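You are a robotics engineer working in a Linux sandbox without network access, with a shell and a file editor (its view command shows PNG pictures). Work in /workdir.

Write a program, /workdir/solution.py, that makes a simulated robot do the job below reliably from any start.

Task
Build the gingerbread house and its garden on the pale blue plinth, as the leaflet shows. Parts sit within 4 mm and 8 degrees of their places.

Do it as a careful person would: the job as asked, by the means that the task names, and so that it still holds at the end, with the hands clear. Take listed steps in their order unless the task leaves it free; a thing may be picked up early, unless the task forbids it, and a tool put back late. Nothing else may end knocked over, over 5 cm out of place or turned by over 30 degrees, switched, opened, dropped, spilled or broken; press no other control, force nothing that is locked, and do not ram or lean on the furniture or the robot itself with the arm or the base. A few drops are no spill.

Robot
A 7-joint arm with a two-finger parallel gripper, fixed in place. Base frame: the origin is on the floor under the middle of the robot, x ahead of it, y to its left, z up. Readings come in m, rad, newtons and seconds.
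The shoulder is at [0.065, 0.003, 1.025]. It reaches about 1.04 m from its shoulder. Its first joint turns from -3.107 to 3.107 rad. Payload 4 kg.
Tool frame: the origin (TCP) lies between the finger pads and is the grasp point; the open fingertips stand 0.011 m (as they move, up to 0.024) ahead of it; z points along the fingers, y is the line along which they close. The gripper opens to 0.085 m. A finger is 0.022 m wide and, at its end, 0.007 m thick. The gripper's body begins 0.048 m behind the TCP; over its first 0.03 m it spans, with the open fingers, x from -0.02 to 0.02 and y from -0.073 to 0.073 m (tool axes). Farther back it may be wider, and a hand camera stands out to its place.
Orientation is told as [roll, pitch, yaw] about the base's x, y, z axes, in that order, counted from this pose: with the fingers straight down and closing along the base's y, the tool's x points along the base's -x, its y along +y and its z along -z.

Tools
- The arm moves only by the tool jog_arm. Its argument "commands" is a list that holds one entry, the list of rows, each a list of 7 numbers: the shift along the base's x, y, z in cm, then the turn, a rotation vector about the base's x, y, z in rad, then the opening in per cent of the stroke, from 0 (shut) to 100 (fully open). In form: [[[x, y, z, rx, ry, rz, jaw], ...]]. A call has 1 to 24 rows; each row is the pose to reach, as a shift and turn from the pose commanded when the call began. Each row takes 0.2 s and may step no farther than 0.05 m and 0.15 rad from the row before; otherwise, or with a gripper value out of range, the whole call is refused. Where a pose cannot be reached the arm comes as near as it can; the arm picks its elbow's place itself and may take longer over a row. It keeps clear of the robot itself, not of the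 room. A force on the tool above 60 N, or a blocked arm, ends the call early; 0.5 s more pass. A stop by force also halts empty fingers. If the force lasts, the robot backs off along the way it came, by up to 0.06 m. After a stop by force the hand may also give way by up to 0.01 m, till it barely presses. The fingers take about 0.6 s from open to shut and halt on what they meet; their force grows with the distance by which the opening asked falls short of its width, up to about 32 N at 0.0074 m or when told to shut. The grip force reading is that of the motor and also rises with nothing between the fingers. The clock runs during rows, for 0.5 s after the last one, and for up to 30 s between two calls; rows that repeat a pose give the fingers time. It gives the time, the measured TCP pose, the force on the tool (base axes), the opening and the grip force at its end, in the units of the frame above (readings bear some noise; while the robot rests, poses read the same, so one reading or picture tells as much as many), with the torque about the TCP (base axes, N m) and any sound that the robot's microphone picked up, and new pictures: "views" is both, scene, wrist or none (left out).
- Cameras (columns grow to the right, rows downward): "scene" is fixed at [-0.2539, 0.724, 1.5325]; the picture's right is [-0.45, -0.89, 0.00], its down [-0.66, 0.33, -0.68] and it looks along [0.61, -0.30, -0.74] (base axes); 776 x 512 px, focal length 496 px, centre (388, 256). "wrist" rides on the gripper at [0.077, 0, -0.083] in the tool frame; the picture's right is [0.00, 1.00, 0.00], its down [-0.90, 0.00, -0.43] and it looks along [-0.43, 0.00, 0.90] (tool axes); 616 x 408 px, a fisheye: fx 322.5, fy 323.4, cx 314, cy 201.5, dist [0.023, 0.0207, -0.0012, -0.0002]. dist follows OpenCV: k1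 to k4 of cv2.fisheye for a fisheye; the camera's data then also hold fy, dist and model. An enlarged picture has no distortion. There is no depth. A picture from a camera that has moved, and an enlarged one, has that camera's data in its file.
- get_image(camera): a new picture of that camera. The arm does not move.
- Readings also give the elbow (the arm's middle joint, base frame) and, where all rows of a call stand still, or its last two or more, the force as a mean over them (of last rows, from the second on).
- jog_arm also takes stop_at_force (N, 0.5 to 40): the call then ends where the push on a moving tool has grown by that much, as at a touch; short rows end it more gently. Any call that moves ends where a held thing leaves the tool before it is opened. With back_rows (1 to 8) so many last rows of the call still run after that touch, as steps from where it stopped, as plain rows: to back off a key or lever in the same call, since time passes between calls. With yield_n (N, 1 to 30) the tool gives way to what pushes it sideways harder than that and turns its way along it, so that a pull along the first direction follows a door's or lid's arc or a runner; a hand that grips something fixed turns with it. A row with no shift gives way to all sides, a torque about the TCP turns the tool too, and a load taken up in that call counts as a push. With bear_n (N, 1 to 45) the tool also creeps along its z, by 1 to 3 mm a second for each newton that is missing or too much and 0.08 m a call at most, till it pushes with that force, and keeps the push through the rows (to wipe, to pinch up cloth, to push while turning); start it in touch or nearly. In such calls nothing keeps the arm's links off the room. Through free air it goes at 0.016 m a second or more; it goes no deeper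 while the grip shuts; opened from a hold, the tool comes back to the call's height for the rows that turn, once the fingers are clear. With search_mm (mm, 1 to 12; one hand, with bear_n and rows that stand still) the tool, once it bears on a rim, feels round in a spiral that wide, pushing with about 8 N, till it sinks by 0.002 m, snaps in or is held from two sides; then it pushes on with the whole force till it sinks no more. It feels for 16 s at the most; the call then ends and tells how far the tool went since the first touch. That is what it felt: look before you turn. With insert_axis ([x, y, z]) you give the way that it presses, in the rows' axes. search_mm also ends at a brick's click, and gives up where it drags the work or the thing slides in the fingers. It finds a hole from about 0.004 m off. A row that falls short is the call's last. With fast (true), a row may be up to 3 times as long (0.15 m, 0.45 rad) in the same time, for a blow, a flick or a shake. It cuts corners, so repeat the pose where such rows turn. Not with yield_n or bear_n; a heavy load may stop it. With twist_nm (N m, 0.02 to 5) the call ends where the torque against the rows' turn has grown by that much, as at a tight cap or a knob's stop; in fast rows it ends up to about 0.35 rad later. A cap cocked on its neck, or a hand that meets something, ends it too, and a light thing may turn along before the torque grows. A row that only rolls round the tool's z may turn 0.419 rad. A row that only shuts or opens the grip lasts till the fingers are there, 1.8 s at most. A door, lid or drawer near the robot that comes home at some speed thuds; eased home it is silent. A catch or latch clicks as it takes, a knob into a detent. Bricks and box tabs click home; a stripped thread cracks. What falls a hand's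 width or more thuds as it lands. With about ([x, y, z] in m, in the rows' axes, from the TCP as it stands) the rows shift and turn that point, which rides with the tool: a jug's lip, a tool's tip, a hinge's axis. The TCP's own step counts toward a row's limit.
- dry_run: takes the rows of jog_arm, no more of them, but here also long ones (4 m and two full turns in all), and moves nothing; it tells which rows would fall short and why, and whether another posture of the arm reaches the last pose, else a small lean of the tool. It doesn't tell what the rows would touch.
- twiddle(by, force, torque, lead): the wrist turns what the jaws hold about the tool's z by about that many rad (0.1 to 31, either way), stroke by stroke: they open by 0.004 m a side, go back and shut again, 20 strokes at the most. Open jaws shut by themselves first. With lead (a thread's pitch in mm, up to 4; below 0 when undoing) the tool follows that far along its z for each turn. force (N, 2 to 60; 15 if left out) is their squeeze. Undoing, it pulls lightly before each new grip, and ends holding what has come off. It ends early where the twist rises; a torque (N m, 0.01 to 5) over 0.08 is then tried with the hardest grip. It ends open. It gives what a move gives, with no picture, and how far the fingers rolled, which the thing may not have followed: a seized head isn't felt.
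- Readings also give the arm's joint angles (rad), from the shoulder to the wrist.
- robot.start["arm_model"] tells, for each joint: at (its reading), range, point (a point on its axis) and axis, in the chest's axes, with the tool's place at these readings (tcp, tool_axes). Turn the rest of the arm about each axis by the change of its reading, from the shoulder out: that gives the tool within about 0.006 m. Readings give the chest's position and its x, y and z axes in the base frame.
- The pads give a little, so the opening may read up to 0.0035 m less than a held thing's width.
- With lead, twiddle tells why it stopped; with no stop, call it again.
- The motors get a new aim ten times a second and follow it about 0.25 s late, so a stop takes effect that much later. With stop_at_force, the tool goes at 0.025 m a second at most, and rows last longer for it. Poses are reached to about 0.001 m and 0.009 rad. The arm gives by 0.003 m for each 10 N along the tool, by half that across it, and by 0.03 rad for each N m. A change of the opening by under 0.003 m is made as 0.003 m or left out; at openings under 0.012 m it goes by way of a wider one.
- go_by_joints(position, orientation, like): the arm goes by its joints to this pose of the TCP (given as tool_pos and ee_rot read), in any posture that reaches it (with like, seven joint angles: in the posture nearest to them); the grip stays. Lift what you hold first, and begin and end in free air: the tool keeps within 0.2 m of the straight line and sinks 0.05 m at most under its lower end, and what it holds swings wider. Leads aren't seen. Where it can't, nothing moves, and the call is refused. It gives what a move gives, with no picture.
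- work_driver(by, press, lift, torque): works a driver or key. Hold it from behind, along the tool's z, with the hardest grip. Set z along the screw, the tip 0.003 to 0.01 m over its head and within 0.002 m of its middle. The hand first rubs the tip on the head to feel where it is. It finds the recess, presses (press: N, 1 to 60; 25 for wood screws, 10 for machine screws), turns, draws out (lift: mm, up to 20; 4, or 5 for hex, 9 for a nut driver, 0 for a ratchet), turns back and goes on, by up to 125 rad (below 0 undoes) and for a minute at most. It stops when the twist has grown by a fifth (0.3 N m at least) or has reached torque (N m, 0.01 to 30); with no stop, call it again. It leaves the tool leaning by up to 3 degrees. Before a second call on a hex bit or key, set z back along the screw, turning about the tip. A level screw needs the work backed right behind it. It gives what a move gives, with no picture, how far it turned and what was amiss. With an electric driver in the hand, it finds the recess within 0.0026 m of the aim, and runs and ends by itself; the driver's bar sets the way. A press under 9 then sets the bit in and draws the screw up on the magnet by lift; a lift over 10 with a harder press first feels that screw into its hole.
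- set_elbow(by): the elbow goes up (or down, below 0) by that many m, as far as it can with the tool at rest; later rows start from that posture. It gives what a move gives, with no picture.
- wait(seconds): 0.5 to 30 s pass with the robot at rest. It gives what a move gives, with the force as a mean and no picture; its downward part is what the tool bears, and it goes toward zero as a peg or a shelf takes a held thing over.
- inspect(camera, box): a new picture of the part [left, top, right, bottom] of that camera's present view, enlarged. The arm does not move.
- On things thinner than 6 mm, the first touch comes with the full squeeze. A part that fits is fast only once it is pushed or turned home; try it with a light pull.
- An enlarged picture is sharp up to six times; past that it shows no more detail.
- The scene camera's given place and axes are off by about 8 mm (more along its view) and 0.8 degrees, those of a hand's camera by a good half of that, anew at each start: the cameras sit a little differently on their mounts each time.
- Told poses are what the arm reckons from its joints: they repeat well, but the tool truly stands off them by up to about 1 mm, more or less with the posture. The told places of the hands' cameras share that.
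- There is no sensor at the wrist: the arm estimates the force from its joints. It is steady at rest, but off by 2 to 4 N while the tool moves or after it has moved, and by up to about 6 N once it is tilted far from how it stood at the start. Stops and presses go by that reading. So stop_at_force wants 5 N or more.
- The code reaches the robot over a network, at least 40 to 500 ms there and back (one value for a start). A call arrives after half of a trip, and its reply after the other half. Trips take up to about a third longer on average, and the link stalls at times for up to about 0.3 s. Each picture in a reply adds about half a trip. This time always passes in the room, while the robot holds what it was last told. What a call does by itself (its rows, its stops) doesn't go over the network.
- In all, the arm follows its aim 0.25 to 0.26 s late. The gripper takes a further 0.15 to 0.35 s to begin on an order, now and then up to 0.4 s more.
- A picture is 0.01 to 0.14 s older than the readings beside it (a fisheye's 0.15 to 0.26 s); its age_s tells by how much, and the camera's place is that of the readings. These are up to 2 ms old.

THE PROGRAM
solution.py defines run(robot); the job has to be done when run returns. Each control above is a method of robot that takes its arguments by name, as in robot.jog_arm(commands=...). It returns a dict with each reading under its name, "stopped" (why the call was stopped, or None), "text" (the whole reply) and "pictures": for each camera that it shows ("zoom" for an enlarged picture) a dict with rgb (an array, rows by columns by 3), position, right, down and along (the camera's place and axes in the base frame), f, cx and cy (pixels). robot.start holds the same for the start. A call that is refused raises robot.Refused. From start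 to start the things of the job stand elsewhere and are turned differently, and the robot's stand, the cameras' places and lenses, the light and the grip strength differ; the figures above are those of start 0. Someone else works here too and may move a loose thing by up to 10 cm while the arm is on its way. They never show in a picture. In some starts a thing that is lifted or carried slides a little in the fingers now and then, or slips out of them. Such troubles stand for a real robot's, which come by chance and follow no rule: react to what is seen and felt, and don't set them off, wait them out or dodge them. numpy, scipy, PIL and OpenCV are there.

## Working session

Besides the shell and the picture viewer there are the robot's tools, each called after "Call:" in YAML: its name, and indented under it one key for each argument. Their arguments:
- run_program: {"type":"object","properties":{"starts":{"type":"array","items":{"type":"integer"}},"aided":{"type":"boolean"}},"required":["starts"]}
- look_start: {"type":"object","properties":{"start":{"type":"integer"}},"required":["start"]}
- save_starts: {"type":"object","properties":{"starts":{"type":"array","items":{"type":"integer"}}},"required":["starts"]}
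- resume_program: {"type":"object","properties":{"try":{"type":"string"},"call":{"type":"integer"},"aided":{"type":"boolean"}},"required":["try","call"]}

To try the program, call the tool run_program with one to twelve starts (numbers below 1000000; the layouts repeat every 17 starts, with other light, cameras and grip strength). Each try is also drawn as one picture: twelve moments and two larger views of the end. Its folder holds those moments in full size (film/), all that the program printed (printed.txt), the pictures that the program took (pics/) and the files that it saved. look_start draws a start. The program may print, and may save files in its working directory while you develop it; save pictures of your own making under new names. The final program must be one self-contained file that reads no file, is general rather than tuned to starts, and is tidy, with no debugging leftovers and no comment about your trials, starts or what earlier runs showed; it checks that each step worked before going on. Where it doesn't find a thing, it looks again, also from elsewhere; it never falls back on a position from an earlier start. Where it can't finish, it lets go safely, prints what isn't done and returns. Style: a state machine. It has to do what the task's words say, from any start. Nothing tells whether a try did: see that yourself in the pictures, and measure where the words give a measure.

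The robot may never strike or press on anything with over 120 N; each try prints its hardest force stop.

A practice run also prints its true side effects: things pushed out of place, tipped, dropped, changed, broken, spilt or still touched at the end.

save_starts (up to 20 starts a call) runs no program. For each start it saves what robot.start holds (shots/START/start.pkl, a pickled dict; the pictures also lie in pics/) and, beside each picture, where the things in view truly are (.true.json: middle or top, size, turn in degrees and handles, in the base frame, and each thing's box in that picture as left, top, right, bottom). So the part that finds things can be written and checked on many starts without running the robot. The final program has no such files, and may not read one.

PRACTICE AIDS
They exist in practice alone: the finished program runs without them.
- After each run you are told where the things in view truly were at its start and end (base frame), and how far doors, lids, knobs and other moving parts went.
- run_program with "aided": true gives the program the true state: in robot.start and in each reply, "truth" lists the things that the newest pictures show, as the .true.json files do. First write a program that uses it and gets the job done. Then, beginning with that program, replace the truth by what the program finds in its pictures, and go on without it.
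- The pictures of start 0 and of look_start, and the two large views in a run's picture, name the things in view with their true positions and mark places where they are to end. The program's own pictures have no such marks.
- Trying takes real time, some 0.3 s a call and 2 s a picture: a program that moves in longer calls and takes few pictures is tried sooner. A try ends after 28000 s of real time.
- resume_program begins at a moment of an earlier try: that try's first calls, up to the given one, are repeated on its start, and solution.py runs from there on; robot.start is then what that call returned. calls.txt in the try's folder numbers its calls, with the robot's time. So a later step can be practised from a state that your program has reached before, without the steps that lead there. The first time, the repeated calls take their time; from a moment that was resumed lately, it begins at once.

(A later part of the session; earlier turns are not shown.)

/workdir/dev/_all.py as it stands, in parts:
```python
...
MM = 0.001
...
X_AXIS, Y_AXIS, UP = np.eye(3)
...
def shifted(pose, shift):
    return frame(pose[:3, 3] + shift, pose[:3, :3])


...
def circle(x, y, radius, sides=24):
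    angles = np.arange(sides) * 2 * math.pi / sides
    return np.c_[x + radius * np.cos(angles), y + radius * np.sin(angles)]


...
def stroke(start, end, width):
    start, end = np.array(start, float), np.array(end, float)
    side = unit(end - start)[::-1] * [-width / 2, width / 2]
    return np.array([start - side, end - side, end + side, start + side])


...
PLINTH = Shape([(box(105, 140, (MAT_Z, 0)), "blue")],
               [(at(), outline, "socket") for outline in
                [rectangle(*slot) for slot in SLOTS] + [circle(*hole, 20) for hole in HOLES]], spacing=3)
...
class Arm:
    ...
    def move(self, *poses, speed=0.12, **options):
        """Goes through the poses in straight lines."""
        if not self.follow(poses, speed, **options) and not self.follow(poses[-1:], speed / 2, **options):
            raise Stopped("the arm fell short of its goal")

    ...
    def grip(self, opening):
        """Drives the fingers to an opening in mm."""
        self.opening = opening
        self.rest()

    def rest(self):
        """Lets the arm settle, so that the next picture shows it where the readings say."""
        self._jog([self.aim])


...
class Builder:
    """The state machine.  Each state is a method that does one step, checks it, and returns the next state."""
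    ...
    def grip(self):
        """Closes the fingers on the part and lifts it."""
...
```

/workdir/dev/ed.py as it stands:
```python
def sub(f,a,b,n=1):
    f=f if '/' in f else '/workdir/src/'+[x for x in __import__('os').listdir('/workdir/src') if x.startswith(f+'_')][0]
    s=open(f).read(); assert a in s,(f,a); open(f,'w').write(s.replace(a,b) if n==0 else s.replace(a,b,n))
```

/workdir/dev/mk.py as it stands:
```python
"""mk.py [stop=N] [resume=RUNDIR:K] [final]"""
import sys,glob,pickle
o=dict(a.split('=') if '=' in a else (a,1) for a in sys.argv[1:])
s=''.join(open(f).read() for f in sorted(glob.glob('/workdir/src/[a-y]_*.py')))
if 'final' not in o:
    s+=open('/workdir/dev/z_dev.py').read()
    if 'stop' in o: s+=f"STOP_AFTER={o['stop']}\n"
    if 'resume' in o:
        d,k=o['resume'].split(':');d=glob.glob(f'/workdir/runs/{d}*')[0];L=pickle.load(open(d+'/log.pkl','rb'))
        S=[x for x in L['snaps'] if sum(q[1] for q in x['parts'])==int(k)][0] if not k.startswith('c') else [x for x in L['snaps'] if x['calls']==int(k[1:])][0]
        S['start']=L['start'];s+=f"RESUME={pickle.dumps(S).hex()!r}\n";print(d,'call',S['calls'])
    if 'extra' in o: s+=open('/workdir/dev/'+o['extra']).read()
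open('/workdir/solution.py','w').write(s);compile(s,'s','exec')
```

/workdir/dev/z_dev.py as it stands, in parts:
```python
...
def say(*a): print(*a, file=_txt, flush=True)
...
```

View /workdir/pics/m.png

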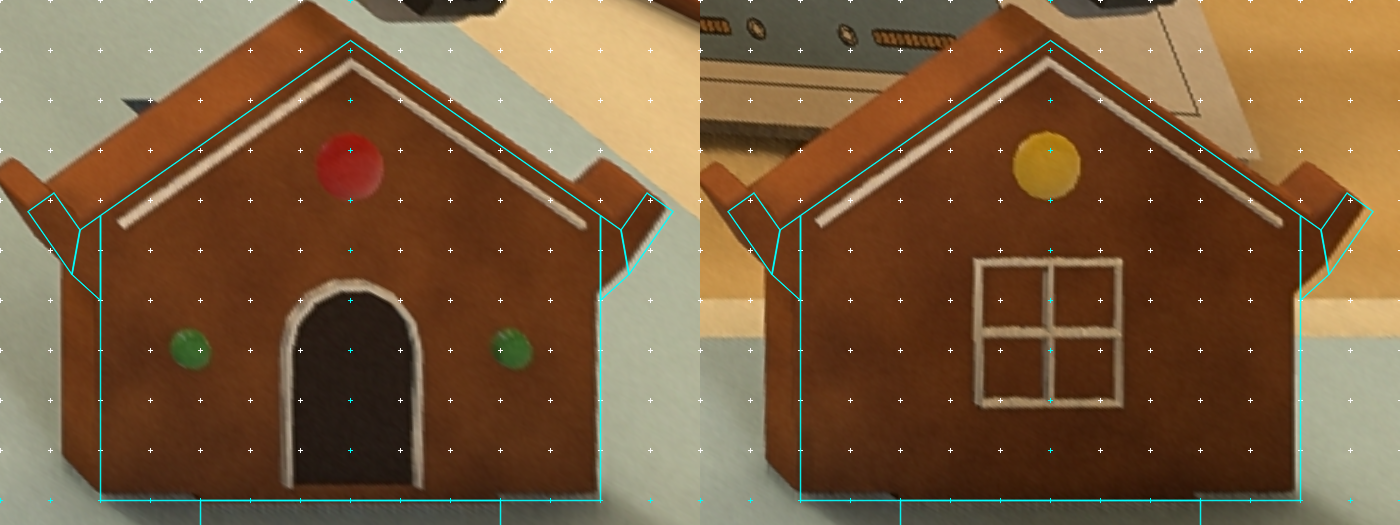

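```bash
cd /workdir/dev; python - <<'E'
from ed import sub
sub('b','stroke((0.6, 84.9), (46.3, 52.9), 1.9)','stroke((0.6, 86), (46.3, 54), 1.9)')
sub('b','circle(0, 64, 6.4, 12)','circle(0, 65.5, 6.6, 12)',0)
sub('i','(height + 2.2) * MM','(height + 3) * MM')
E
python mk.py
```

```text
(no output)
```

Call:
run_program:
  starts: [12,0,19]
  aided: true

```text
start 12: the program ran to its end; ended at 1294 s after 786 calls; force stops 0; side effects: none; picture: runs/015_start12/film.png
truly, at the start (base frame, m): candy stick middle [0.39, 0.5, 0.76], turned -90.0 degrees; window gable middle [0.6, 0.355, 0.781], turned -90.0 degrees; side wall middle [0.6, 0.48, 0.762], turned -90.0 degrees; side wall middle [0.555, 0.48, 0.762], turned -90.0 degrees; chocolate chimney middle [0.351, -0.233, 0.745], turned -90.0 degrees; door gable middle [0.555, 0.355, 0.781], turned -90.0 degrees; dark tree half middle [0.51, 0.49, 0.76], turned -90.0 degrees; dark tree half middle [0.51, 0.405, 0.76], turned -90.0 degrees; biscuit door middle [0.51, 0.32, 0.755], turned -90.0 degrees; gingerbread figure middle [0.465, 0.32, 0.763], turned -90.0 degrees; wafer fence middle [0.465, 0.49, 0.749], turned -90.0 degrees; wafer fence middle [0.465, 0.405, 0.749], turned -90.0 degrees; light tree half middle [0.38, -0.08, 0.759], turned -90.0 degrees; roof panel middle [0.605, -0.122, 0.736], turned -50.0 degrees; gumdrop middle [0.32, 0.455, 0.734], turned -80.0 degrees; light tree half middle [0.38, -0.165, 0.759], turned -90.0 degrees
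truly, at the end (base frame, m): candy stick middle [0.39, 0.5, 0.76], turned -90.0 degrees; window gable middle [0.576, 0.12, 0.782], turned -90.0 degrees; side wall middle [0.53, 0.167, 0.763], turned 180.0 degrees; side wall middle [0.53, 0.074, 0.763], turned -180.0 degrees; chocolate chimney middle [0.562, 0.12, 0.851], turned 90.0 degrees; door gable middle [0.484, 0.12, 0.782], turned -90.0 degrees; dark tree half middle [0.54, 0.226, 0.761], turned 90.0 degrees; dark tree half middle [0.54, 0.014, 0.761], turned -90.0 degrees; biscuit door middle [0.464, 0.102, 0.766], turned 180.0 degrees; gingerbread figure middle [0.465, 0.32, 0.763], turned -90.0 degrees; wafer fence middle [0.465, 0.49, 0.749], turned -90.0 degrees; wafer fence middle [0.465, 0.405, 0.749], turned -90.0 degrees; light tree half middle [0.54, 0.226, 0.775], turned 1.0 degrees; roof panel middle [0.53, 0.154, 0.824], turned 90.0 degrees; gumdrop middle [0.32, 0.455, 0.734], turned -80.0 degrees; light tree half middle [0.54, 0.014, 0.775], turned 0.0 degrees
not done: door, figure, orange gumdrop, purple gumdrop, right candy stick, left candy stick, right fence, left fence

start 0: the program ran to its end; ended at 611 s after 443 calls; force stops 0; side effects: none; picture: runs/015_start0/film.png
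truly, at the start (base frame, m): candy stick middle [0.064, 0.629, 0.76], turned -45.0 degrees; window gable middle [0.315, 0.675, 0.781], turned -45.0 degrees; side wall middle [0.226, 0.764, 0.762], turned -45.0 degrees; side wall middle [0.195, 0.732, 0.762], turned -45.0 degrees; chocolate chimney middle [0.649, 0.088, 0.742], turned -58.0 degrees; door gable middle [0.283, 0.643, 0.781], turned -45.0 degrees; dark tree half middle [0.156, 0.707, 0.76], turned -45.0 degrees; dark tree half middle [0.216, 0.647, 0.76], turned -45.0 degrees; biscuit door middle [0.276, 0.587, 0.755], turned -45.0 degrees; gingerbread figure middle [0.244, 0.555, 0.763], turned -45.0 degrees; wafer fence middle [0.124, 0.675, 0.749], turned -45.0 degrees; wafer fence middle [0.184, 0.615, 0.749], turned -45.0 degrees; light tree half middle [0.467, 0.212, 0.759], turned -45.0 degrees; roof panel middle [0.615, 0.356, 0.736], turned 113.0 degrees; gumdrop middle [0.004, 0.57, 0.729], turned -45.0 degrees; light tree half middle [0.527, 0.152, 0.759], turned -45.0 degrees
truly, at the end (base frame, m): candy stick middle [0.064, 0.629, 0.76], turned -45.0 degrees; window gable middle [0.464, 0.492, 0.782], turned -45.0 degrees; side wall middle [0.399, 0.492, 0.763], turned -135.0 degrees; side wall middle [0.464, 0.427, 0.763], turned -135.0 degrees; chocolate chimney middle [0.697, 0.099, 0.731], turned -47.0 degrees; door gable middle [0.399, 0.427, 0.782], turned -45.0 degrees; dark tree half middle [0.156, 0.707, 0.76], turned -45.0 degrees; dark tree half middle [0.216, 0.647, 0.76], turned -45.0 degrees; biscuit door middle [0.276, 0.587, 0.755], turned -45.0 degrees; gingerbread figure middle [0.244, 0.555, 0.763], turned -45.0 degrees; wafer fence middle [0.124, 0.675, 0.749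], turned -45.0 degrees; wafer fence middle [0.184, 0.615, 0.749], turned -45.0 degrees; light tree half middle [0.467, 0.212, 0.759], turned -45.0 degrees; roof panel middle [0.407, 0.483, 0.824], turned -45.0 degrees; gumdrop middle [0.004, 0.57, 0.729], turned -45.0 degrees; light tree half middle [0.527, 0.152, 0.759], turned -45.0 degrees
stopped: stopped in row 8: the held thing left the tool; the commanded pose is now the measured one
the chimney has left the fingers
not done: chimney, right dark tree half, left dark tree half, left light tree half, right light tree half, door, figure, orange gumdrop, purple gumdrop, right candy stick, left candy stick, right fence, left fence

start 19: the program ran to its end; ended at 499 s after 265 calls; force stops 0; side effects: none; picture: runs/015_start19/film.png
truly, at the start (base frame, m): candy stick middle [0.028, 0.665, 0.76], turned -45.0 degrees; window gable middle [0.279, 0.711, 0.781], turned -45.0 degrees; side wall middle [0.191, 0.799, 0.762], turned -45.0 degrees; side wall middle [0.159, 0.767, 0.762], turned -45.0 degrees; chocolate chimney middle [0.547, 0.238, 0.745], turned 53.0 degrees; door gable middle [0.248, 0.679, 0.781], turned -45.0 degrees; dark tree half middle [0.12, 0.742, 0.76], turned -45.0 degrees; dark tree half middle [0.18, 0.682, 0.76], turned -45.0 degrees; biscuit door middle [0.241, 0.622, 0.755], turned -45.0 degrees; gingerbread figure middle [0.209, 0.59, 0.763], turned -45.0 degrees; wafer fence middle [0.089, 0.711, 0.749], turned -45.0 degrees; wafer fence middle [0.149, 0.651, 0.749], turned -45.0 degrees; light tree half middle [0.431, 0.247, 0.759], turned -45.0 degrees; roof panel middle [0.603, 0.382, 0.736], turned 126.0 degrees; gumdrop middle [0.042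, 0.698, 0.74], turned 160.0 degrees; light tree half middle [0.491, 0.187, 0.759], turned -45.0 degrees
truly, at the end (base frame, m): candy stick middle [0.028, 0.665, 0.76], turned -45.0 degrees; side wall middle [0.191, 0.799, 0.762], turned -45.0 degrees; side wall middle [0.159, 0.767, 0.762], turned -45.0 degrees; chocolate chimney middle [0.547, 0.238, 0.745], turned 53.0 degrees; door gable middle [0.364, 0.462, 0.782], turned -45.0 degrees; dark tree half middle [0.12, 0.742, 0.76], turned -45.0 degrees; dark tree half middle [0.18, 0.682, 0.76], turned -45.0 degrees; biscuit door middle [0.241, 0.622, 0.755], turned -45.0 degrees; gingerbread figure middle [0.209, 0.59, 0.763], turned -45.0 degrees; wafer fence middle [0.089, 0.711, 0.749], turned -45.0 degrees; wafer fence middle [0.149, 0.651, 0.749], turned -45.0 degrees; light tree half middle [0.431, 0.247, 0.759], turned -45.0 degrees; roof panel middle [0.603, 0.382, 0.736], turned 126.0 degrees; gumdrop middle [0.042, 0.698, 0.74], turned 160.0 degrees; light tree half middle [0.491, 0.187, 0.759], turned -45.0 degrees; roof panel middle [0.665, 0.263, 0.736], turned 19.0 degrees
the door gable has left the fingers
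not done: door gable, window gable, right wall, left wall, left roof panel, right roof panel, ridge roll, chimney, right dark tree half, left dark tree half, left light tree half, right light tree half, door, figure, orange gumdrop, purple gumdrop, right candy stick, left candy stick, right fence, left fence
```

```bash
cd /workdir; cat > dev/lo.sh <<'E'
#!/bin/bash
# lo.sh RUN FROM_CALL TO_CALL : compact log
awk -v a=${2:-0} -v b=${3:-99999} '/^\[/{c=substr($1,2)+0} c>=a&&c<=b' /workdir/runs/$1*/log.txt | grep -v "sight_held PLINTH" | sed -e 's/ sd\[.*//' -e 's/  */ /g' -e 's/\[ /[/g' -e 's/ c[0-9]*\]/]/' | awk '/^ merit/{printf " m%s",$2;next}{printf "\n%s",$0}END{print ""}' | cut -c1-${4:-170}
E
chmod +x dev/lo.sh; dev/lo.sh 015_start19 20 130; grep -E "choose" runs/015_start12/log.txt | sed -e 's/ w[0-9].*off/ /' | cut -c1-120
```

```text
[24 t36] survey w85.2 g0.0 F[-0. 0. 1.] 
 fit10 register_scene PLINTH q0.81 L1617 d[-0.1 -0.2 0.3][-0. 0. 0.]
[45 t70] choose w85.2 g0.0 F[-0. -0. 0.] 
[45 t70] reach door gable w85.2 g0.0 F[-0. -0. 0.] 
 fit11 sight_part DOOR_GABLE q0.95 L245 d[-0.4 0.1 -0.2][-0.1 0.8 0. ] m0.81
 fit12 sight_part DOOR_GABLE q0.92 L229 d[0.1 0.2 0.1][-0.1 -0.1 0. ] m0.68
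[53 t107] grip w20.4 g0.1 F[1. -1. 0.] plan 0.2 g0.2 pk0.0 z[0. 0.2 -1. ] x[0. 1. 0.2] -> z[0. 0.2 -1. ] x[0. 1. 0.2] r2 True
[55 t111] carry w6.8 g0.6 F[-1. -1. -1.] 
[59 t119] approach w6.8 g0.5 F[-1. -1. 1.] 
 fit14 sight_held DOOR_GABLE q0.81 L404 d[-3.4 0.5 -2.6][-0.2 -1.1 0.1] m0.61
[65 t125] align w6.8 g1.1 F[0. -1. 1.] off[-4.1 0.5 39.2][-0.2 -1. 0.1] done=False
[66 t126] lost w6.8 g0.0 F[0. -1. 1.] 
[68 t129] search door gable w20.0 g0.1 F[0. -0. -1.] 
[118 t216] choose door gable w20.0 g0.0 F[0. 0. 1.] 
[118 t216] search door gable w20.0 g0.0 F[0. 0. 1.] 
[41 t76 c29] choose  w85.1 g0.1 F[ 2. -1.  0.] 
[81 t154 c30] choose door gable [-0.3 -0.5  1.5][-0. -0.  0.] done=True
[119 t201 c31] choose window gable [-0.8 -0.6  1.7][-0.2  0.1 -0. ] done=True
[162 t269 c36] choose right wall [-0.1 -0.2  0.9][-0.2  0.1  0.1] done=True
[203 t330 c40] choose left wall [0.1 0.4 0.6][ 0.6  0.2 -0. ] done=True
[249 t401 c42] choose left roof panel [ 0.1 -0.6  0.3][ 0.3 -0.3  0.1] done=True
[297 t487 c43] choose right roof panel [0.2 0.1 0.7][0.6 0.2 0. ] done=True
[339 t553 c46] choose ridge roll [ 1.3 -0.5  1.2][1.8 0.  0. ] done=True
[384 t626 c48] choose chimney [0.1 0.3 1.2][ 0.1  0.1 -0. ] done=True
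[422 t678 c49] choose right dark tree half [0.3 0.4 0.2][ 0.3 -0.3 -0.2] done=True
[463 t738 c50] choose left dark tree half [-0.3  0.2  0.1][ 0.4 -0.1 -0.5] done=True
[509 t805 c52] choose left light tree half [ 0.3 -0.1 -0.5][0.1 0.4 0.4] done=True
[553 t866 c53] choose right light tree half [-0.3 -0.2 -0.2][ 0.5  0.8 -1.1] done=True
[611 t960 c58] choose door [-3.5 -0.3  0.6][-1.4 -3.4 -1.6] done=False
[670 t1066 c59] choose door w15.7 g0.1 F[-1.  0.  1.] 
[706 t1135 c60] choose door w15.7 g0.1 F[ 0. -2.  0.] 
[746 t1215 c60] choose door w15.7 g0.0 F[-1.  1.  1.] 
[783 t1284 c61] choose door w15.7 g0.0 F[-1.  0. -2.] 
```

View /workdir/runs/015_start12/film.png

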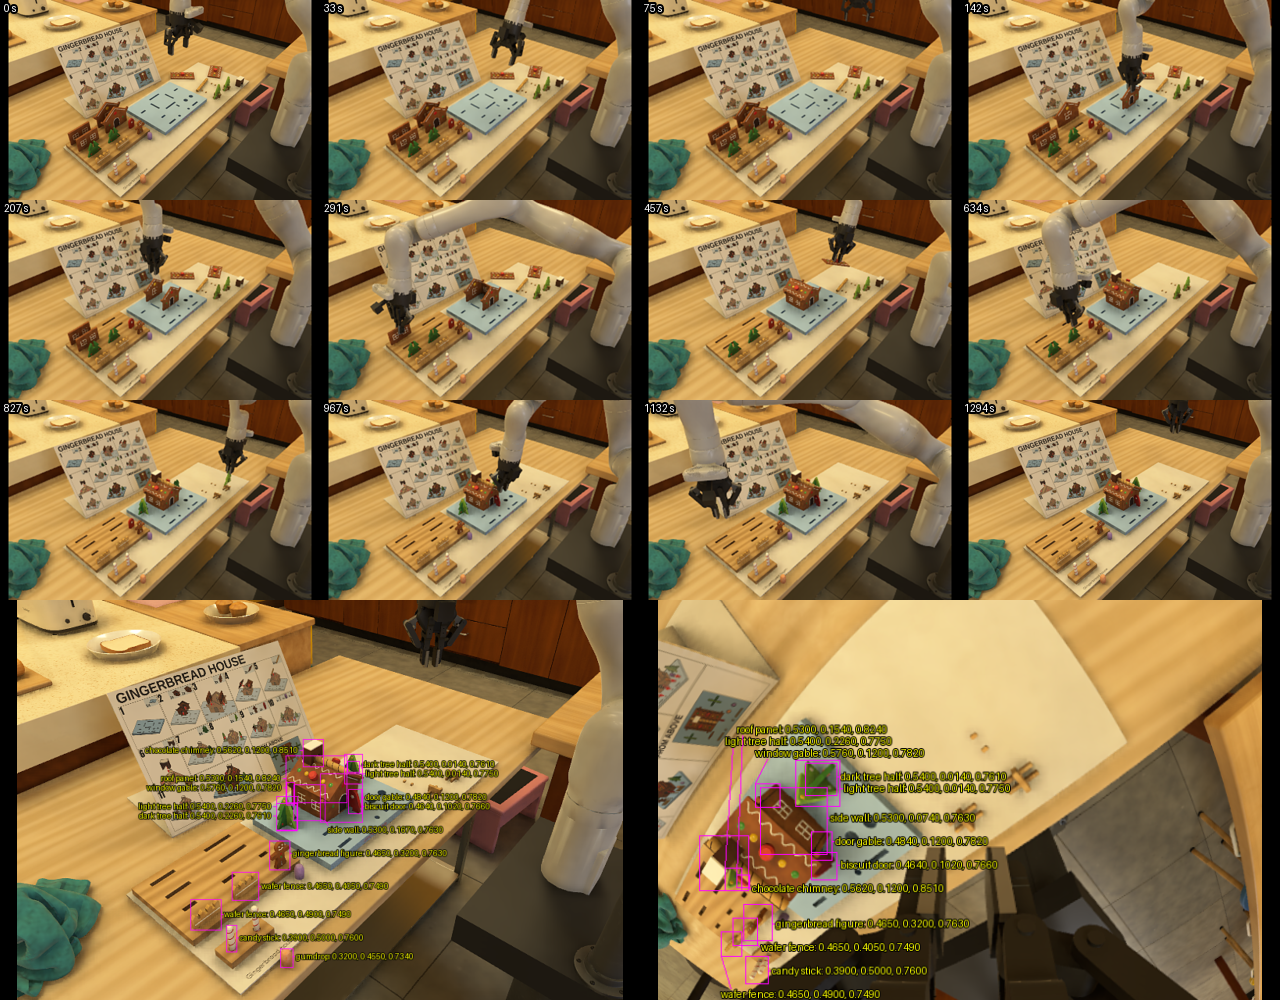

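```bash
cd /workdir; for d in runs/00[3-9]* runs/01[01]*; do echo == $d; grep -i -E "grip|ask|g=|width" $d/printed.txt | head -12 | cut -c1-150; done | head -90; grep -E "carry" runs/015_start0/log.txt runs/015_start12/log.txt | awk '{print $5,$6}' | tr '\n' ' '
```

```text
== runs/003_start12
== runs/004_start12
gripper_width: 0.0851
grip_force: 0.0
gripper_width: 0.0851
grip_force: 0.1
== runs/005_start12
== runs/006_start12
== runs/007_start12
== runs/008_start12
grip 6.5 [0.5548, 0.3549, 0.8383] [-0.002, -0.002, -1.571] F [1.3, -0.8, -0.3] [0.31, 0.22, -0.01] 0.0059 35.3 None
grip 7.9 [0.5548, 0.355, 0.8383] [-0.002, -0.002, -1.571] F [1.2, -0.8, -0.2] [0.31, 0.21, -0.01] 0.0059 35.1 None
gripper_width: 0.0059
grip_force: 35.5
== runs/009_start12
== runs/010_start12
== runs/011_start12
w6.8 g0.6 w6.8 g2.9 w6.8 g2.7 w6.8 g3.4 w18.0 g4.9 w18.0 g6.3 w11.9 g3.6 w22.8 g5.3 w6.7 g3.0 w6.7 g3.8 w6.7 g4.8 w6.7 g4.7 w17.9 g6.1 w17.9 g9.4 w11.5 g4.1 w36.7 g6.4 w6.7 g2.9 w6.7 g3.9 w7.3 g3.8 w6.7 g4.1 w6.7 g4.6 
```

```bash
cd /workdir; dev/lo.sh 015_start12 553 672; dev/lo.sh 015_start0 325 400
```

```text
[553 t866] choose right light tree half w15.7 g0.1 F[0. -2. -1.] off[-0.3 -0.2 -0.2][0.5 0.8 -1.1] done=True
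[553 t866] reach door w15.7 g0.1 F[0. -2. -1.] 
 fit143 sight_part DOOR q0.78 L87 d[-1.5 -0.7 0.1][0.5 -0.4 -0.1] m0.63
 fit144 sight_part DOOR q0.58 L91 d[-1.2 -0.5 0.2][-0.9 -0.2 0.3] m0.30
[561 t884] grip w19.6 g0.1 F[2. -0. 1.] plan 4.0 g0.4 pk0.0 z[-0. 0.2 -1. ] x[0. -1. -0.2] -> z[0.2 0. -1. ] x[-1. 0. -0.2] r3 True
[563 t888] carry w6.7 g4.6 F[1. -2. -3.] 
[569 t907] approach w6.7 g4.3 F[2. -2. 1.] 
 fit146 sight_held DOOR q0.51 L174 d[3.1 -0.2 1.4][0.4 0.1 -0.1] m0.13
 fit147 sight_held DOOR q0.53 L172 d[3.2 -0.3 1.5][0.4 0.5 0.2] m0.14
[576 t916] align w6.7 g4.9 F[0. -2. 0.] off[44.1 0.1 37.6][-0. 0. 0.2] done=False
 fit149 sight_held DOOR q0.26 L174 d[3. -0.1 0.8][0.2 -1.6 0. ] m0.01
 fit150 sight_held DOOR q0.28 L173 d[3.3 -0.2 1.3][0.1 -0.3 -0. ] m0.01
[580 t917] insert w6.7 g4.8 F[0. -2. 0.] off[-0.2 -0.3 17. ][0.1 -0. 0.1] done=False
 fit152 sight_held DOOR q0.26 L176 d[3.4 -0.1 2.9][0. -3. -0.1] m0.01
 fit153 sight_held DOOR q0.28 L168 d[3.7 -0.2 3.4][-0. -1.8 -0.2] m0.00
 fit155 sight_held DOOR q0.17 L114 d[0.1 -0.2 -0.2][0.1 -0.1 0. ] m0.00
 fit156 sight_held DOOR q0.17 L114 d[0. -0.2 -0.4][0.1 -0.3 0.1] m0.00
[591 t928] release w6.7 g3.9 F[2. -1. 4.] off[-1. -0.3 2. ][-0. 0.1 0.1] done=False
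[593 t935] check w15.7 g0.1 F[1. -1. -2.] off[-1. -0.1 1.9][-0. 0.2 0.1] done=False
 fit157 check DOOR q0.27 L194 d[-1.2 -0.3 -1.5][-0. -1.8 -0.3] m0.02
 fit158 check DOOR q0.25 L112 d[-1.3 0.1 0.3][-1.3 -1.8 -1.3] m0.02
[611 t960] choose door w15.7 g0.1 F[0. -2. -0.] off[-3.5 -0.3 0.6][-1.4 -3.4 -1.6] done=False
[611 t960] examine door w15.7 g0.1 F[0. -2. -0.] 
 fit159 examine DOOR q0.33 L51 d[-1.1 -0.8 -0.1][0.3 -0.5 0.3] m0.00
[619 t969] search door w15.7 g0.0 F[0. -2. -0.] 
[670 t1066] choose door w15.7 g0.1 F[-1. 0. 1.] 
[670 t1066] search door w15.7 g0.1 F[-1. 0. 1.] 

[333 t450] grip w27.2 g0.0 F[0. -0. -0.] plan 2.7 g0.0 pk0.2 z[-0. -0. -1.] x[-0. 1. -0.] -> z[0. -0. -1.] x[1. -0. -0.] r2 True
[335 t453] carry w11.9 g3.6 F[-1. 0. -2.] 
[337 t459] approach w11.6 g3.8 F[1. 2. -1.] 
 fit85 sight_held ROLL q0.54 L386 d[-0.2 0.5 -0.4][0.2 -0.5 -0.2] m0.38
[343 t464] align w11.6 g3.8 F[0. 1. -0.] off[0.4 0.4 34.5][0.4 -0.2 0.1] done=False
 fit87 sight_held ROLL q0.51 L369 d[0. 0. 0.7][0. -0.1 -0. ] m0.35
[347 t464] insert w11.6 g3.8 F[0. 1. -1.] off[-0.1 -0. 10.1][-0.2 -0.1 0. ] done=False
 fit89 sight_held ROLL q0.51 L322 d[0.1 -0.1 -0.5][-0. 0.3 -0.1] m0.34
[353 t469] release w11.6 g3.6 F[-1. 1. 3.] off[0.7 0.1 1. ][-0.2 0.1 -0. ] done=False
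[355 t473] check w23.5 g0.0 F[1. 1. -0.] off[0.7 0.1 1. ][-0.2 0.1 -0. ] done=False
 fit90 check ROLL q0.77 L501 d[-0.2 -0.8 -0.2][-0.1 -0.1 0.3] m0.67
[358 t474] choose ridge roll w23.5 g0.2 F[1. 1. -0.] off[0.5 -0.7 0.8][-0.3 -0. 0.2] done=True
[358 t474] examine chimney w23.5 g0.2 F[1. 1. -0.] 
 fit91 examine CHIMNEY q0.59 L403 d[1.5 -0.5 -0.3][-0.9 -1.7 -0.6] m0.59
[368 t490] reach chimney w23.5 g0.0 F[0. 2. -2.] 
 fit92 sight_part CHIMNEY q0.86 L170 d[-0.7 -1.3 -0.1][-0.5 -0.2 0.2] m0.86
 fit93 sight_part CHIMNEY q0.85 L169 d[-0.2 -0.1 -0.2][-0.1 -0.1 0. ] m0.85
[378 t510] grip w35.7 g0.1 F[-0. 2. -1.] plan 0.8 g0.7 pk0.0 z[0. 0.2 -1. ] x[0.2 1. 0.2] -> z[0. 0. -1.] x[-0. 1. -0.] r2 True
[380 t514] carry w22.8 g5.3 F[-0. 1. -2.] 
 STOPPED jog_arm stopped in row 8: the held thing left the tool; the commanded pose is now the measured one time_s: 515.5 tool_pos: [0.6525, 0.0834, 0.9273] ee_rot: [0.0,
[381 t516] recover w20.4 g0.0 F[1. 0. -3.] 
[382 t517] lost w20.4 g0.0 F[0. 0. -3.] 
[384 t520] search chimney w35.7 g0.1 F[0. 1. -2.] 
[398 t540] examine chimney w35.7 g0.1 F[0. 1. -2.] 
 fit94 examine CHIMNEY q0.56 L441 d[-0. 2.4 0.4][1.7 0. -0.6] m0.54
```

```bash
cd /workdir; for d in runs/009* runs/01[01]*; do echo == $d; cut -c1-140 $d/printed.txt | head -40; done | head -70; dev/lo.sh 015_start0 398 500; cd dev; python rl.py 015_start12 143 144 146 149 152 157 158 p=1 s=340 c=4
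```

```text
== runs/009_start12
gabF 7.5 7.6 F [1.4, -1.2, -0.7] 0.0084 0.0 None []
lift 9.3 F [-0.4, 0.4, -2.2] 0.0084 0.1 None []
gabB 7.0 20.2 F [0.5, -1.2, 2.2] 0.0067 0.4 None []
lift 21.9 F [0.1, -0.5, -0.9] 0.0067 0.2 None []
wall 6.5 33.2 F [3.3, -1.2, 0.1] 0.0073 2.6 None []
lift 34.8 F [3.3, -0.8, -1.8] 0.0067 2.8 None []
tree 6 46.2 F [1.0, -0.9, 1.0] 0.0073 3.9 None []
lift 47.9 F [0.5, -1.0, -0.9] 0.0073 4.4 None []
tree 5 59.1 F [-0.1, -0.8, 0.1] 0.0092 20.2 None []
lift 60.8 F [1.0, -0.7, -1.3] 0.0092 20.6 None []
fig 4 72.8 F [2.7, -1.2, -1.3] 0.0092 23.8 None []
lift 74.5 F [0.9, -2.0, -3.2] 0.0092 23.8 None []
door 3 85.8 F [-0.2, -0.7, 0.0] 0.0095 36.7 None []
lift 87.5 F [1.4, -1.1, -2.4] 0.0095 36.4 None []
fence 2 99.2 F [0.7, -2.2, 0.3] 0.0067 33.1 None []
lift 100.9 F [0.4, -0.3, -2.2] 0.0067 33.0 None []
== runs/010_start12
gabF 6.6 0.0067 3.3 | -0.4:1.3(3.5) -0.4:3.7(3.5) 0.2:4.3(3.5) 1.0:4.7(3.6) 2.6:5.3(3.4) 3.7:5.6(3.6) 0.0067
gabB 6.3 0.0067 3.8 | 0.0:1.1(4.2) 0.4:2.9(3.8) 0.4:4.7(4.5) 0.5:5.3(4.8) 1.3:5.9(5.4) 2.9:6.2(4.6) 0.0067
wall 6.0 0.0067 4.8 | 0.4:2.2(5.0) 0.4:3.8(4.5) 0.4:5.5(3.9) 0.7:6.6(4.4) 1.2:6.8(5.1) 2.1:6.3(4.0) 0.0067
tree1 5.75 0.0067 4.8 | 0.0:1.6(5.3) 0.0:3.3(4.8) -0.1:5.8(5.3) 0.6:6.8(5.8) 1.2:7.2(5.7) 2.1:7.1(4.9) 0.0067
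tree2 5.5 0.0087 21.1 | 0.4:0.4(20.7) 1.7:0.8(21.5) 2.9:1.0(21.2) 4.1:1.2(21.3) 5.1:2.2(20.6) 6.3:1.7(21.7) 0.0087
fig 6.3 0.0067 2.7 | -0.1:0.6(2.5) 0.0:2.5(2.2) 0.7:4.1(2.8) 1.1:5.5(2.4) 4.0:5.0(2.7) 5.4:5.0(3.2) 0.0067
fence1 5.25 0.0109 30.4 | 0.3:0.5(30.0) 1.2:0.9(29.9) 1.3:2.5(30.1) 1.3:4.3(30.0) 1.3:7.2(29.8) 1.3:8.7(30.2) 0.0109
candy 9.8 0.0101 2.6 | 9.4 0.0101 1.0 | 9 0.0101 1.4 | 8 0.0101 5.7 | 7 0.0101 19.8 | 
gum 17.8 0.0185 1.1 | 17.4 0.0176 1.4 | 17 0.0176 0.7 | 16 0.0171 4.4 | 14 0.0168 13.1 | 
roll 14 0.014 0.0 | 13.5 0.014 0.0 | 13 0.0132 0.8 | 12 0.0123 0.9 | 11 0.0109 3.2 | 
chim 23 0.0232 0.1 | 22.5 0.0224 1.0 | 22 0.0224 0.2 | 21.5 0.0224 2.4 | 21 0.0224 14.1 | 20 0.0224 12.6 | 18 0.0224 23.5 | 
knob 17.8 0.0179 1.3 | 17.4 0.0179 0.7 | 17 0.0179 2.5 | 16 0.0179 6.1 | 14 0.0179 17.3 | 
== runs/011_start12
gabF [0.5551 0.355  0.8385] 1.9
 0,0: [ 0.1  0.  15. ] [ 0.3  0.1 10.2] [-0.4  0.2  1.5] 1.4
 0.6,0: [ 0.9  0.2 15.3] [ 0.9 -0.1  9.8] [ 1.7  0.  -0.7] 2.0
 -0.6,0: [-0.7 -0.1 14.4] [-0.3  0.  10.3] [-2.2  0.4  0.3] 1.7
 1.1,0: [ 1.1  0.1 15.1] [ 1.6  0.2 11. ] [-1.9 -0.2  2.8] 1.8
 -1.1,0: [-1.2 -0.1 14.3] [-0.7  0.1  9.5] [ 1.6 -1.5 -1.7] 1.8
 0,1: [ 0.2  1.  15.2] [0.1 1.  9.8] [-0.1  0.  -0.2] 1.6
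 0,-1: [ 0.2 -1.  14.9] [ 0.4 -0.9 10.3] [-0.1  1.3  1. ] 2.3
 1.6,0: [ 2.   0.1 15.3] [ 1.9  0.1 10.3] [ 0.9 -2.   2.3] 2.0
 -1.6,0: [-1.9 -0.4 14.7] [-1.2  0.6  9.7] [-0.8  0.8  1.7] 1.6
 0,1.8: [ 0.1  1.8 15.4] [ 0.1  1.8 10.2] [-0.1 -0.7  2.2] 1.8
 0,-1.8: [-0.2 -1.7 15.4] [ 0.4 -1.5 10.3] [0.3 0.8 1.5] 1.3
 2.2,0: [ 2.3 -0.6 15.4] [ 2.   0.2 10.1] [ 0.  -0.1  0.1] 1.6
 0,2.6: [ 0.   3.  14.7] [-0.1  3.4 10. ] [ 0.3  1.7 -0.8] 1.8
fence [0.4651 0.4049 0.773 ] 3.0
 0,0: [ 0.4  0.  15.1] [0.1 0.1 9.7] [ 0.  -0.4  3.3] 3.0
 0.6,0: [ 0.4  0.4 14.5] [ 0.4  0.3 10.8] [-1.5 -1.4  3.1] 3.1
 -0.6,0: [-0.7 -0.6 14.6] [-0.3 -0.6  9.8] [-0.5 -0.6  1. ] 2.8
 1.1,0: [ 1.2 -0.4 14.7] [ 1.7  0.4 12.3] [ 0.1 -1.4  4. ] 3.2
 -1.1,0: [-0.7  0.  14.8] [-1.  -0.3 10.1] [ 2.7  1.1 -0.9] 3.1
 0,1: [ 0.2  1.2 14.9] [ 0.   0.9 10.3] [ 0.2 -0.1  0.4] 2.9
 0,-1: [-0.2 -1.1 15.2] [ 0.4 -0.9 10.5] [0.1 0.  0.4] 3.5
 1.6,0: [ 1.6  0.1 15.2] [ 2.   0.  11.6] [ 0.8 -0.1  2.3] 3.2
 -1.6,0: [-1.2 -0.1 15.2] [-0.9 -0.1 10.5] [ 0.8 -0.5  2.6] 3.0
 0,1.8: [ 0.   2.  15.4] [ 0.3  2.1 11.1] [-0.7  0.2  2.9] 3.7
 0,-1.8: [ 0.6 -2.  14.7] [ 0.7 -1.3 10.4] [ 2.4 -0.3  1.4] 2.8
 2.2,0: [ 2.  -0.2 14.7] [ 2.5  0.  11.2] [-0.1 -1.1  4. ] 3.2
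 0,2.6: [ 0.1  3.4 14.7] [-0.1  2.7 10.3] [ 0.1 -2.3  3. ] 3.3
candy [0.3898 0.5    0.795 ] 6.3
 0,0: [ 0.4  0.3 14.4] [-0.1 -0.3  9.3] [ 0.1 -1.  -0.2] 6.1
 0.6,0: [ 1.   0.4 14.5] [ 0.6 -0.2 10. ] [1.5 0.6 0.8] 6.4
 -0.6,0: [-0.3  0.  14.7] [-0.3 -0.2  9.9] [0.5 1.  1.7] 6.4
 1.1,0: [ 1.8  0.1 14.9] [ 1.7  0.1 12.8] [-1.4  0.2  8.4] 6.3
 -1.1,0: [-0.5  0.  14.5] [-0.8  0.1 10.1] [ 2.4  1.2 -1.3] 6.3
 0,1: [ 0.4  1.2 15. ] [ 0.5  0.7 10.1] [ 0.1 -2.5 -0.2] 6.0
 0,-1: [-0.3 -1.  15.2] [ 0.4 -0.6 11.6] [-0.3 -0.2  2. ] 6.1
 1.6,0: [ 2.   0.2 14.7] [ 2.1 -0.1 12.6] [-0.9  0.3  8. ] 6.2
 -1.6,0: [-1.  -0.3 14.9] [-1.1  0.3  9.9] [ 1.8 -0.4  0.6] 6.7
 0,1.8: [ 0.2  1.8 15.4] [ 0.6  2.1 12.6] [ 0.1 -0.8  5.8] 6.5

[398 t540] examine chimney w35.7 g0.1 F[0. 1. -2.] 
 fit94 examine CHIMNEY q0.56 L441 d[-0. 2.4 0.4][1.7 0. -0.6] m0.54
[407 t557] reach chimney w35.7 g0.0 F[0. 0. -2.] 
[407 t557] choose chimney w35.7 g0.0 F[0. 0. -2.] 
[407 t557] examine chimney w35.7 g0.0 F[0. 0. -2.] 
 fit95 examine CHIMNEY q0.64 L465 d[-0.2 -2.1 -0.2][-1.8 -0. 0.8] m0.61
[415 t568] reach chimney w35.7 g0.0 F[-0. 1. -1.] 
[415 t568] choose chimney w35.7 g0.0 F[-0. 1. -1.] 
[415 t568] examine chimney w35.7 g0.0 F[-0. 1. -1.] 
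 fit96 examine CHIMNEY q0.59 L501 d[0.4 1.6 0.1][0.8 -0.2 -0.8] m0.57
[424 t583] reach chimney w35.7 g0.1 F[0. 2. -1.] 
[424 t583] choose chimney w35.7 g0.1 F[0. 2. -1.] 
[424 t583] examine chimney w35.7 g0.1 F[0. 2. -1.] 
 fit97 examine CHIMNEY q0.65 L467 d[0.3 -0.8 -0.8][0.4 0.2 0.5] m0.63
[432 t593] reach chimney w35.7 g0.0 F[0. 1. -2.] 
[432 t593] choose chimney w35.7 g0.0 F[0. 1. -2.] 
[432 t593] examine chimney w35.7 g0.0 F[0. 1. -2.] 
 fit98 examine CHIMNEY q0.59 L450 d[-0.5 0.9 0.4][1.2 0.1 -0.4] m0.57
[441 t606] reach chimney w35.7 g0.1 F[-0. 1. -1.] 
[441 t606] choose chimney w35.7 g0.1 F[-0. 1. -1.] 
[441 t606] finish w35.7 g0.1 F[-0. 1. -1.] 
```

View /workdir/pics/m.png

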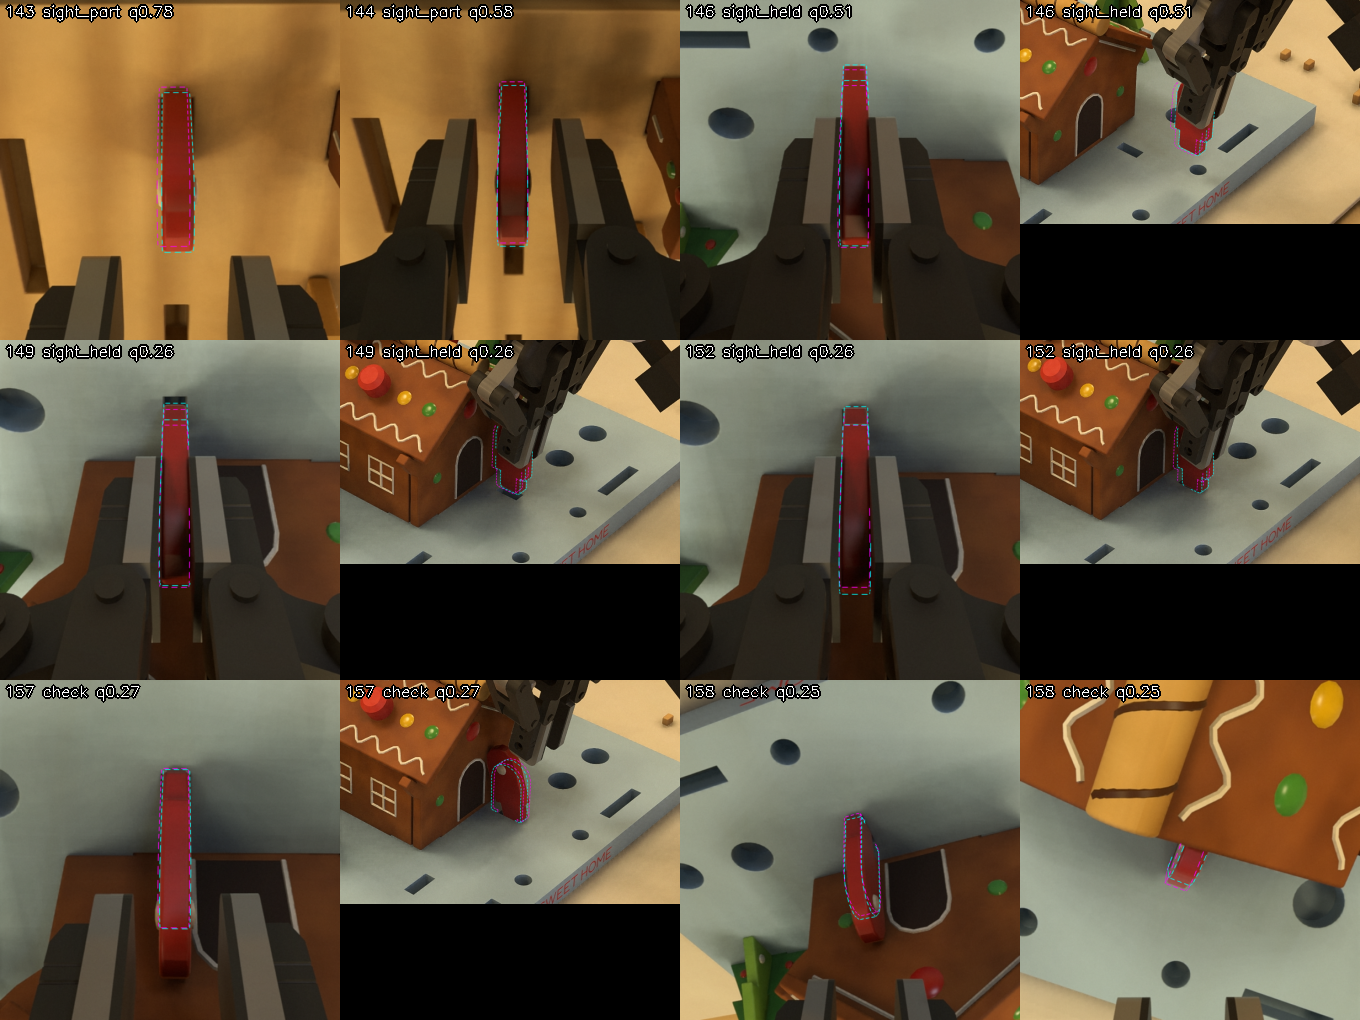

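```bash
cd /workdir; dev/lo.sh 015_start0 45 85; cd dev; python rl.py 015_start0 91 92 93 94 s=340 c=3; sed -n '376,384p' ../runs/015_start0/calls.txt;  sed -n '50,68p' ../runs/015_start19/calls.txt | tr '\n' ';'
```

```text
[51 t112] grip w19.7 g0.0 F[1. 0. -0.] plan 0.2 g0.2 pk0.0 z[-0. 0.2 -1. ] x[0. -1. -0.2] -> z[-0. 0.2 -1. ] x[0. -1. -0.2] r2 True
[52 t113] let_go w7.1 g0.0 F[1. 0. -0.] 
[54 t116] choose door gable w20.4 g0.0 F[-1. 0. -1.] off[-235.9 70.3 -0.7][-0.2 -0.3 -0. ] done=False
[54 t116] examine door gable w20.4 g0.0 F[-1. 0. -1.] 
 fit14 examine DOOR_GABLE q0.65 L399 d[1. 0.4 6.4][-0.7 0.4 -0.4] m0.56
[62 t128] reach door gable w20.4 g0.1 F[-1. 1. -1.] 
 fit15 sight_part DOOR_GABLE q0.80 L243 d[0.4 0.3 -0.4][0.7 -0.1 0.5] m0.62
 fit16 sight_part DOOR_GABLE q0.78 L224 d[0.5 0.7 -0.5][0.5 -0.2 0. ] m0.62
[70 t137] grip w20.4 g0.1 F[0. 0. -0.] plan 0.2 g0.2 pk0.0 z[-0. 0.2 -1. ] x[0. 1. 0.2] -> z[0. 0.2 -1. ] x[0. 1. 0.2] r2 True
[72 t141] carry w6.8 g0.6 F[0. 1. -1.] 
[75 t146] approach w6.8 g1.0 F[0. 0. -0.] 
 fit18 sight_held DOOR_GABLE q0.84 L550 d[-0.7 0.1 -5.3][-0.5 0.3 -0.1] m0.71
[81 t151] align w6.8 g0.7 F[-1. 1. -0.] off[-0.8 -0.4 36.9][-0.4 0.6 -0.1] done=False
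 fit20 sight_held DOOR_GABLE q0.79 L527 d[0.2 -0.6 0.2][-0.2 0. -0.1] m0.66
[85 t152] insert w6.8 g0.7 F[-0. 1. -1.] off[-0.6 -0.4 16.8][-0.3 0.1 -0.1] done=False
 fit22 sight_held DOOR_GABLE q0.84 L389 d[0.4 0.7 -0.7][0.3 -0.4 -0.1] m0.77
 fit24 sight_held DOOR_GABLE q0.83 L358 d[0.6 -0.2 -0.4][0. -0.6 -0. ] m0.70
376 508.9 s jog_arm
377 509.7 s jog_arm
378 509.8 s inspect
379 511.1 s jog_arm
380 513.5 s jog_arm
381 515.5 s jog_arm
382 516.9 s jog_arm
383 518.1 s jog_arm
384 519.7 s jog_arm
50 108.6 s jog_arm;51 111.2 s jog_arm;52 112.9 s jog_arm;53 115.5 s jog_arm;54 117.0 s set_elbow;55 118.6 s jog_arm;56 119.6 s jog_arm;57 119.9 s get_image;58 120.4 s inspect;59 120.9 s inspect;60 122.8 s jog_arm;61 124.6 s jog_arm;62 125.6 s jog_arm;63 127.0 s jog_arm;64 128.7 s jog_arm;65 130.3 s jog_arm;66 132.5 s jog_arm;67 133.5 s jog_arm;68 133.8 s get_image;
```

View /workdir/pics/m.png

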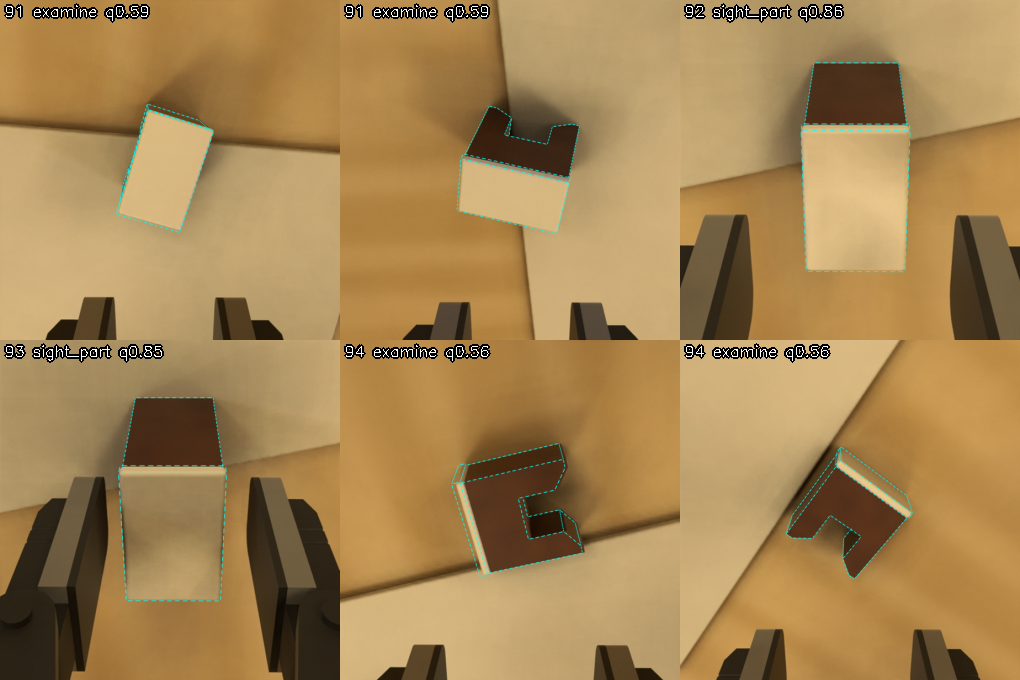

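```bash
cd /workdir/dev; cat > x_grip.py <<'E'
def _g(self):
    a=self.arm
    for ask in (6.3,6.3,6.3,6.3,6.1,6.1,6.1,5.9,5.9,5.9,6.3,6.3,6.6,6.6,5.75,5.75):
        s=f'{ask} from {a.width:.1f}:'
        a.grip(ask); s+=f' {a.width:.1f}/{a.squeeze:.1f}'
        for k in range(3): a.rest(); s+=f' {a.width:.1f}/{a.squeeze:.1f}'
        a.move(shifted(a.aim,6*MM*UP)); s+=f' | {a.width:.1f}/{a.squeeze:.1f}'
        a.move(shifted(a.aim,-6*MM*UP))
        say(s); a.grip(20 if ask!=6.1 else 11)
    a.move(shifted(a.aim,60*MM*UP))
Builder.grip=_g
def _s(self,views=()): return self.choose
Builder.survey=_s
E
python mk.py extra=x_grip.py
```

```text
(no output)
```

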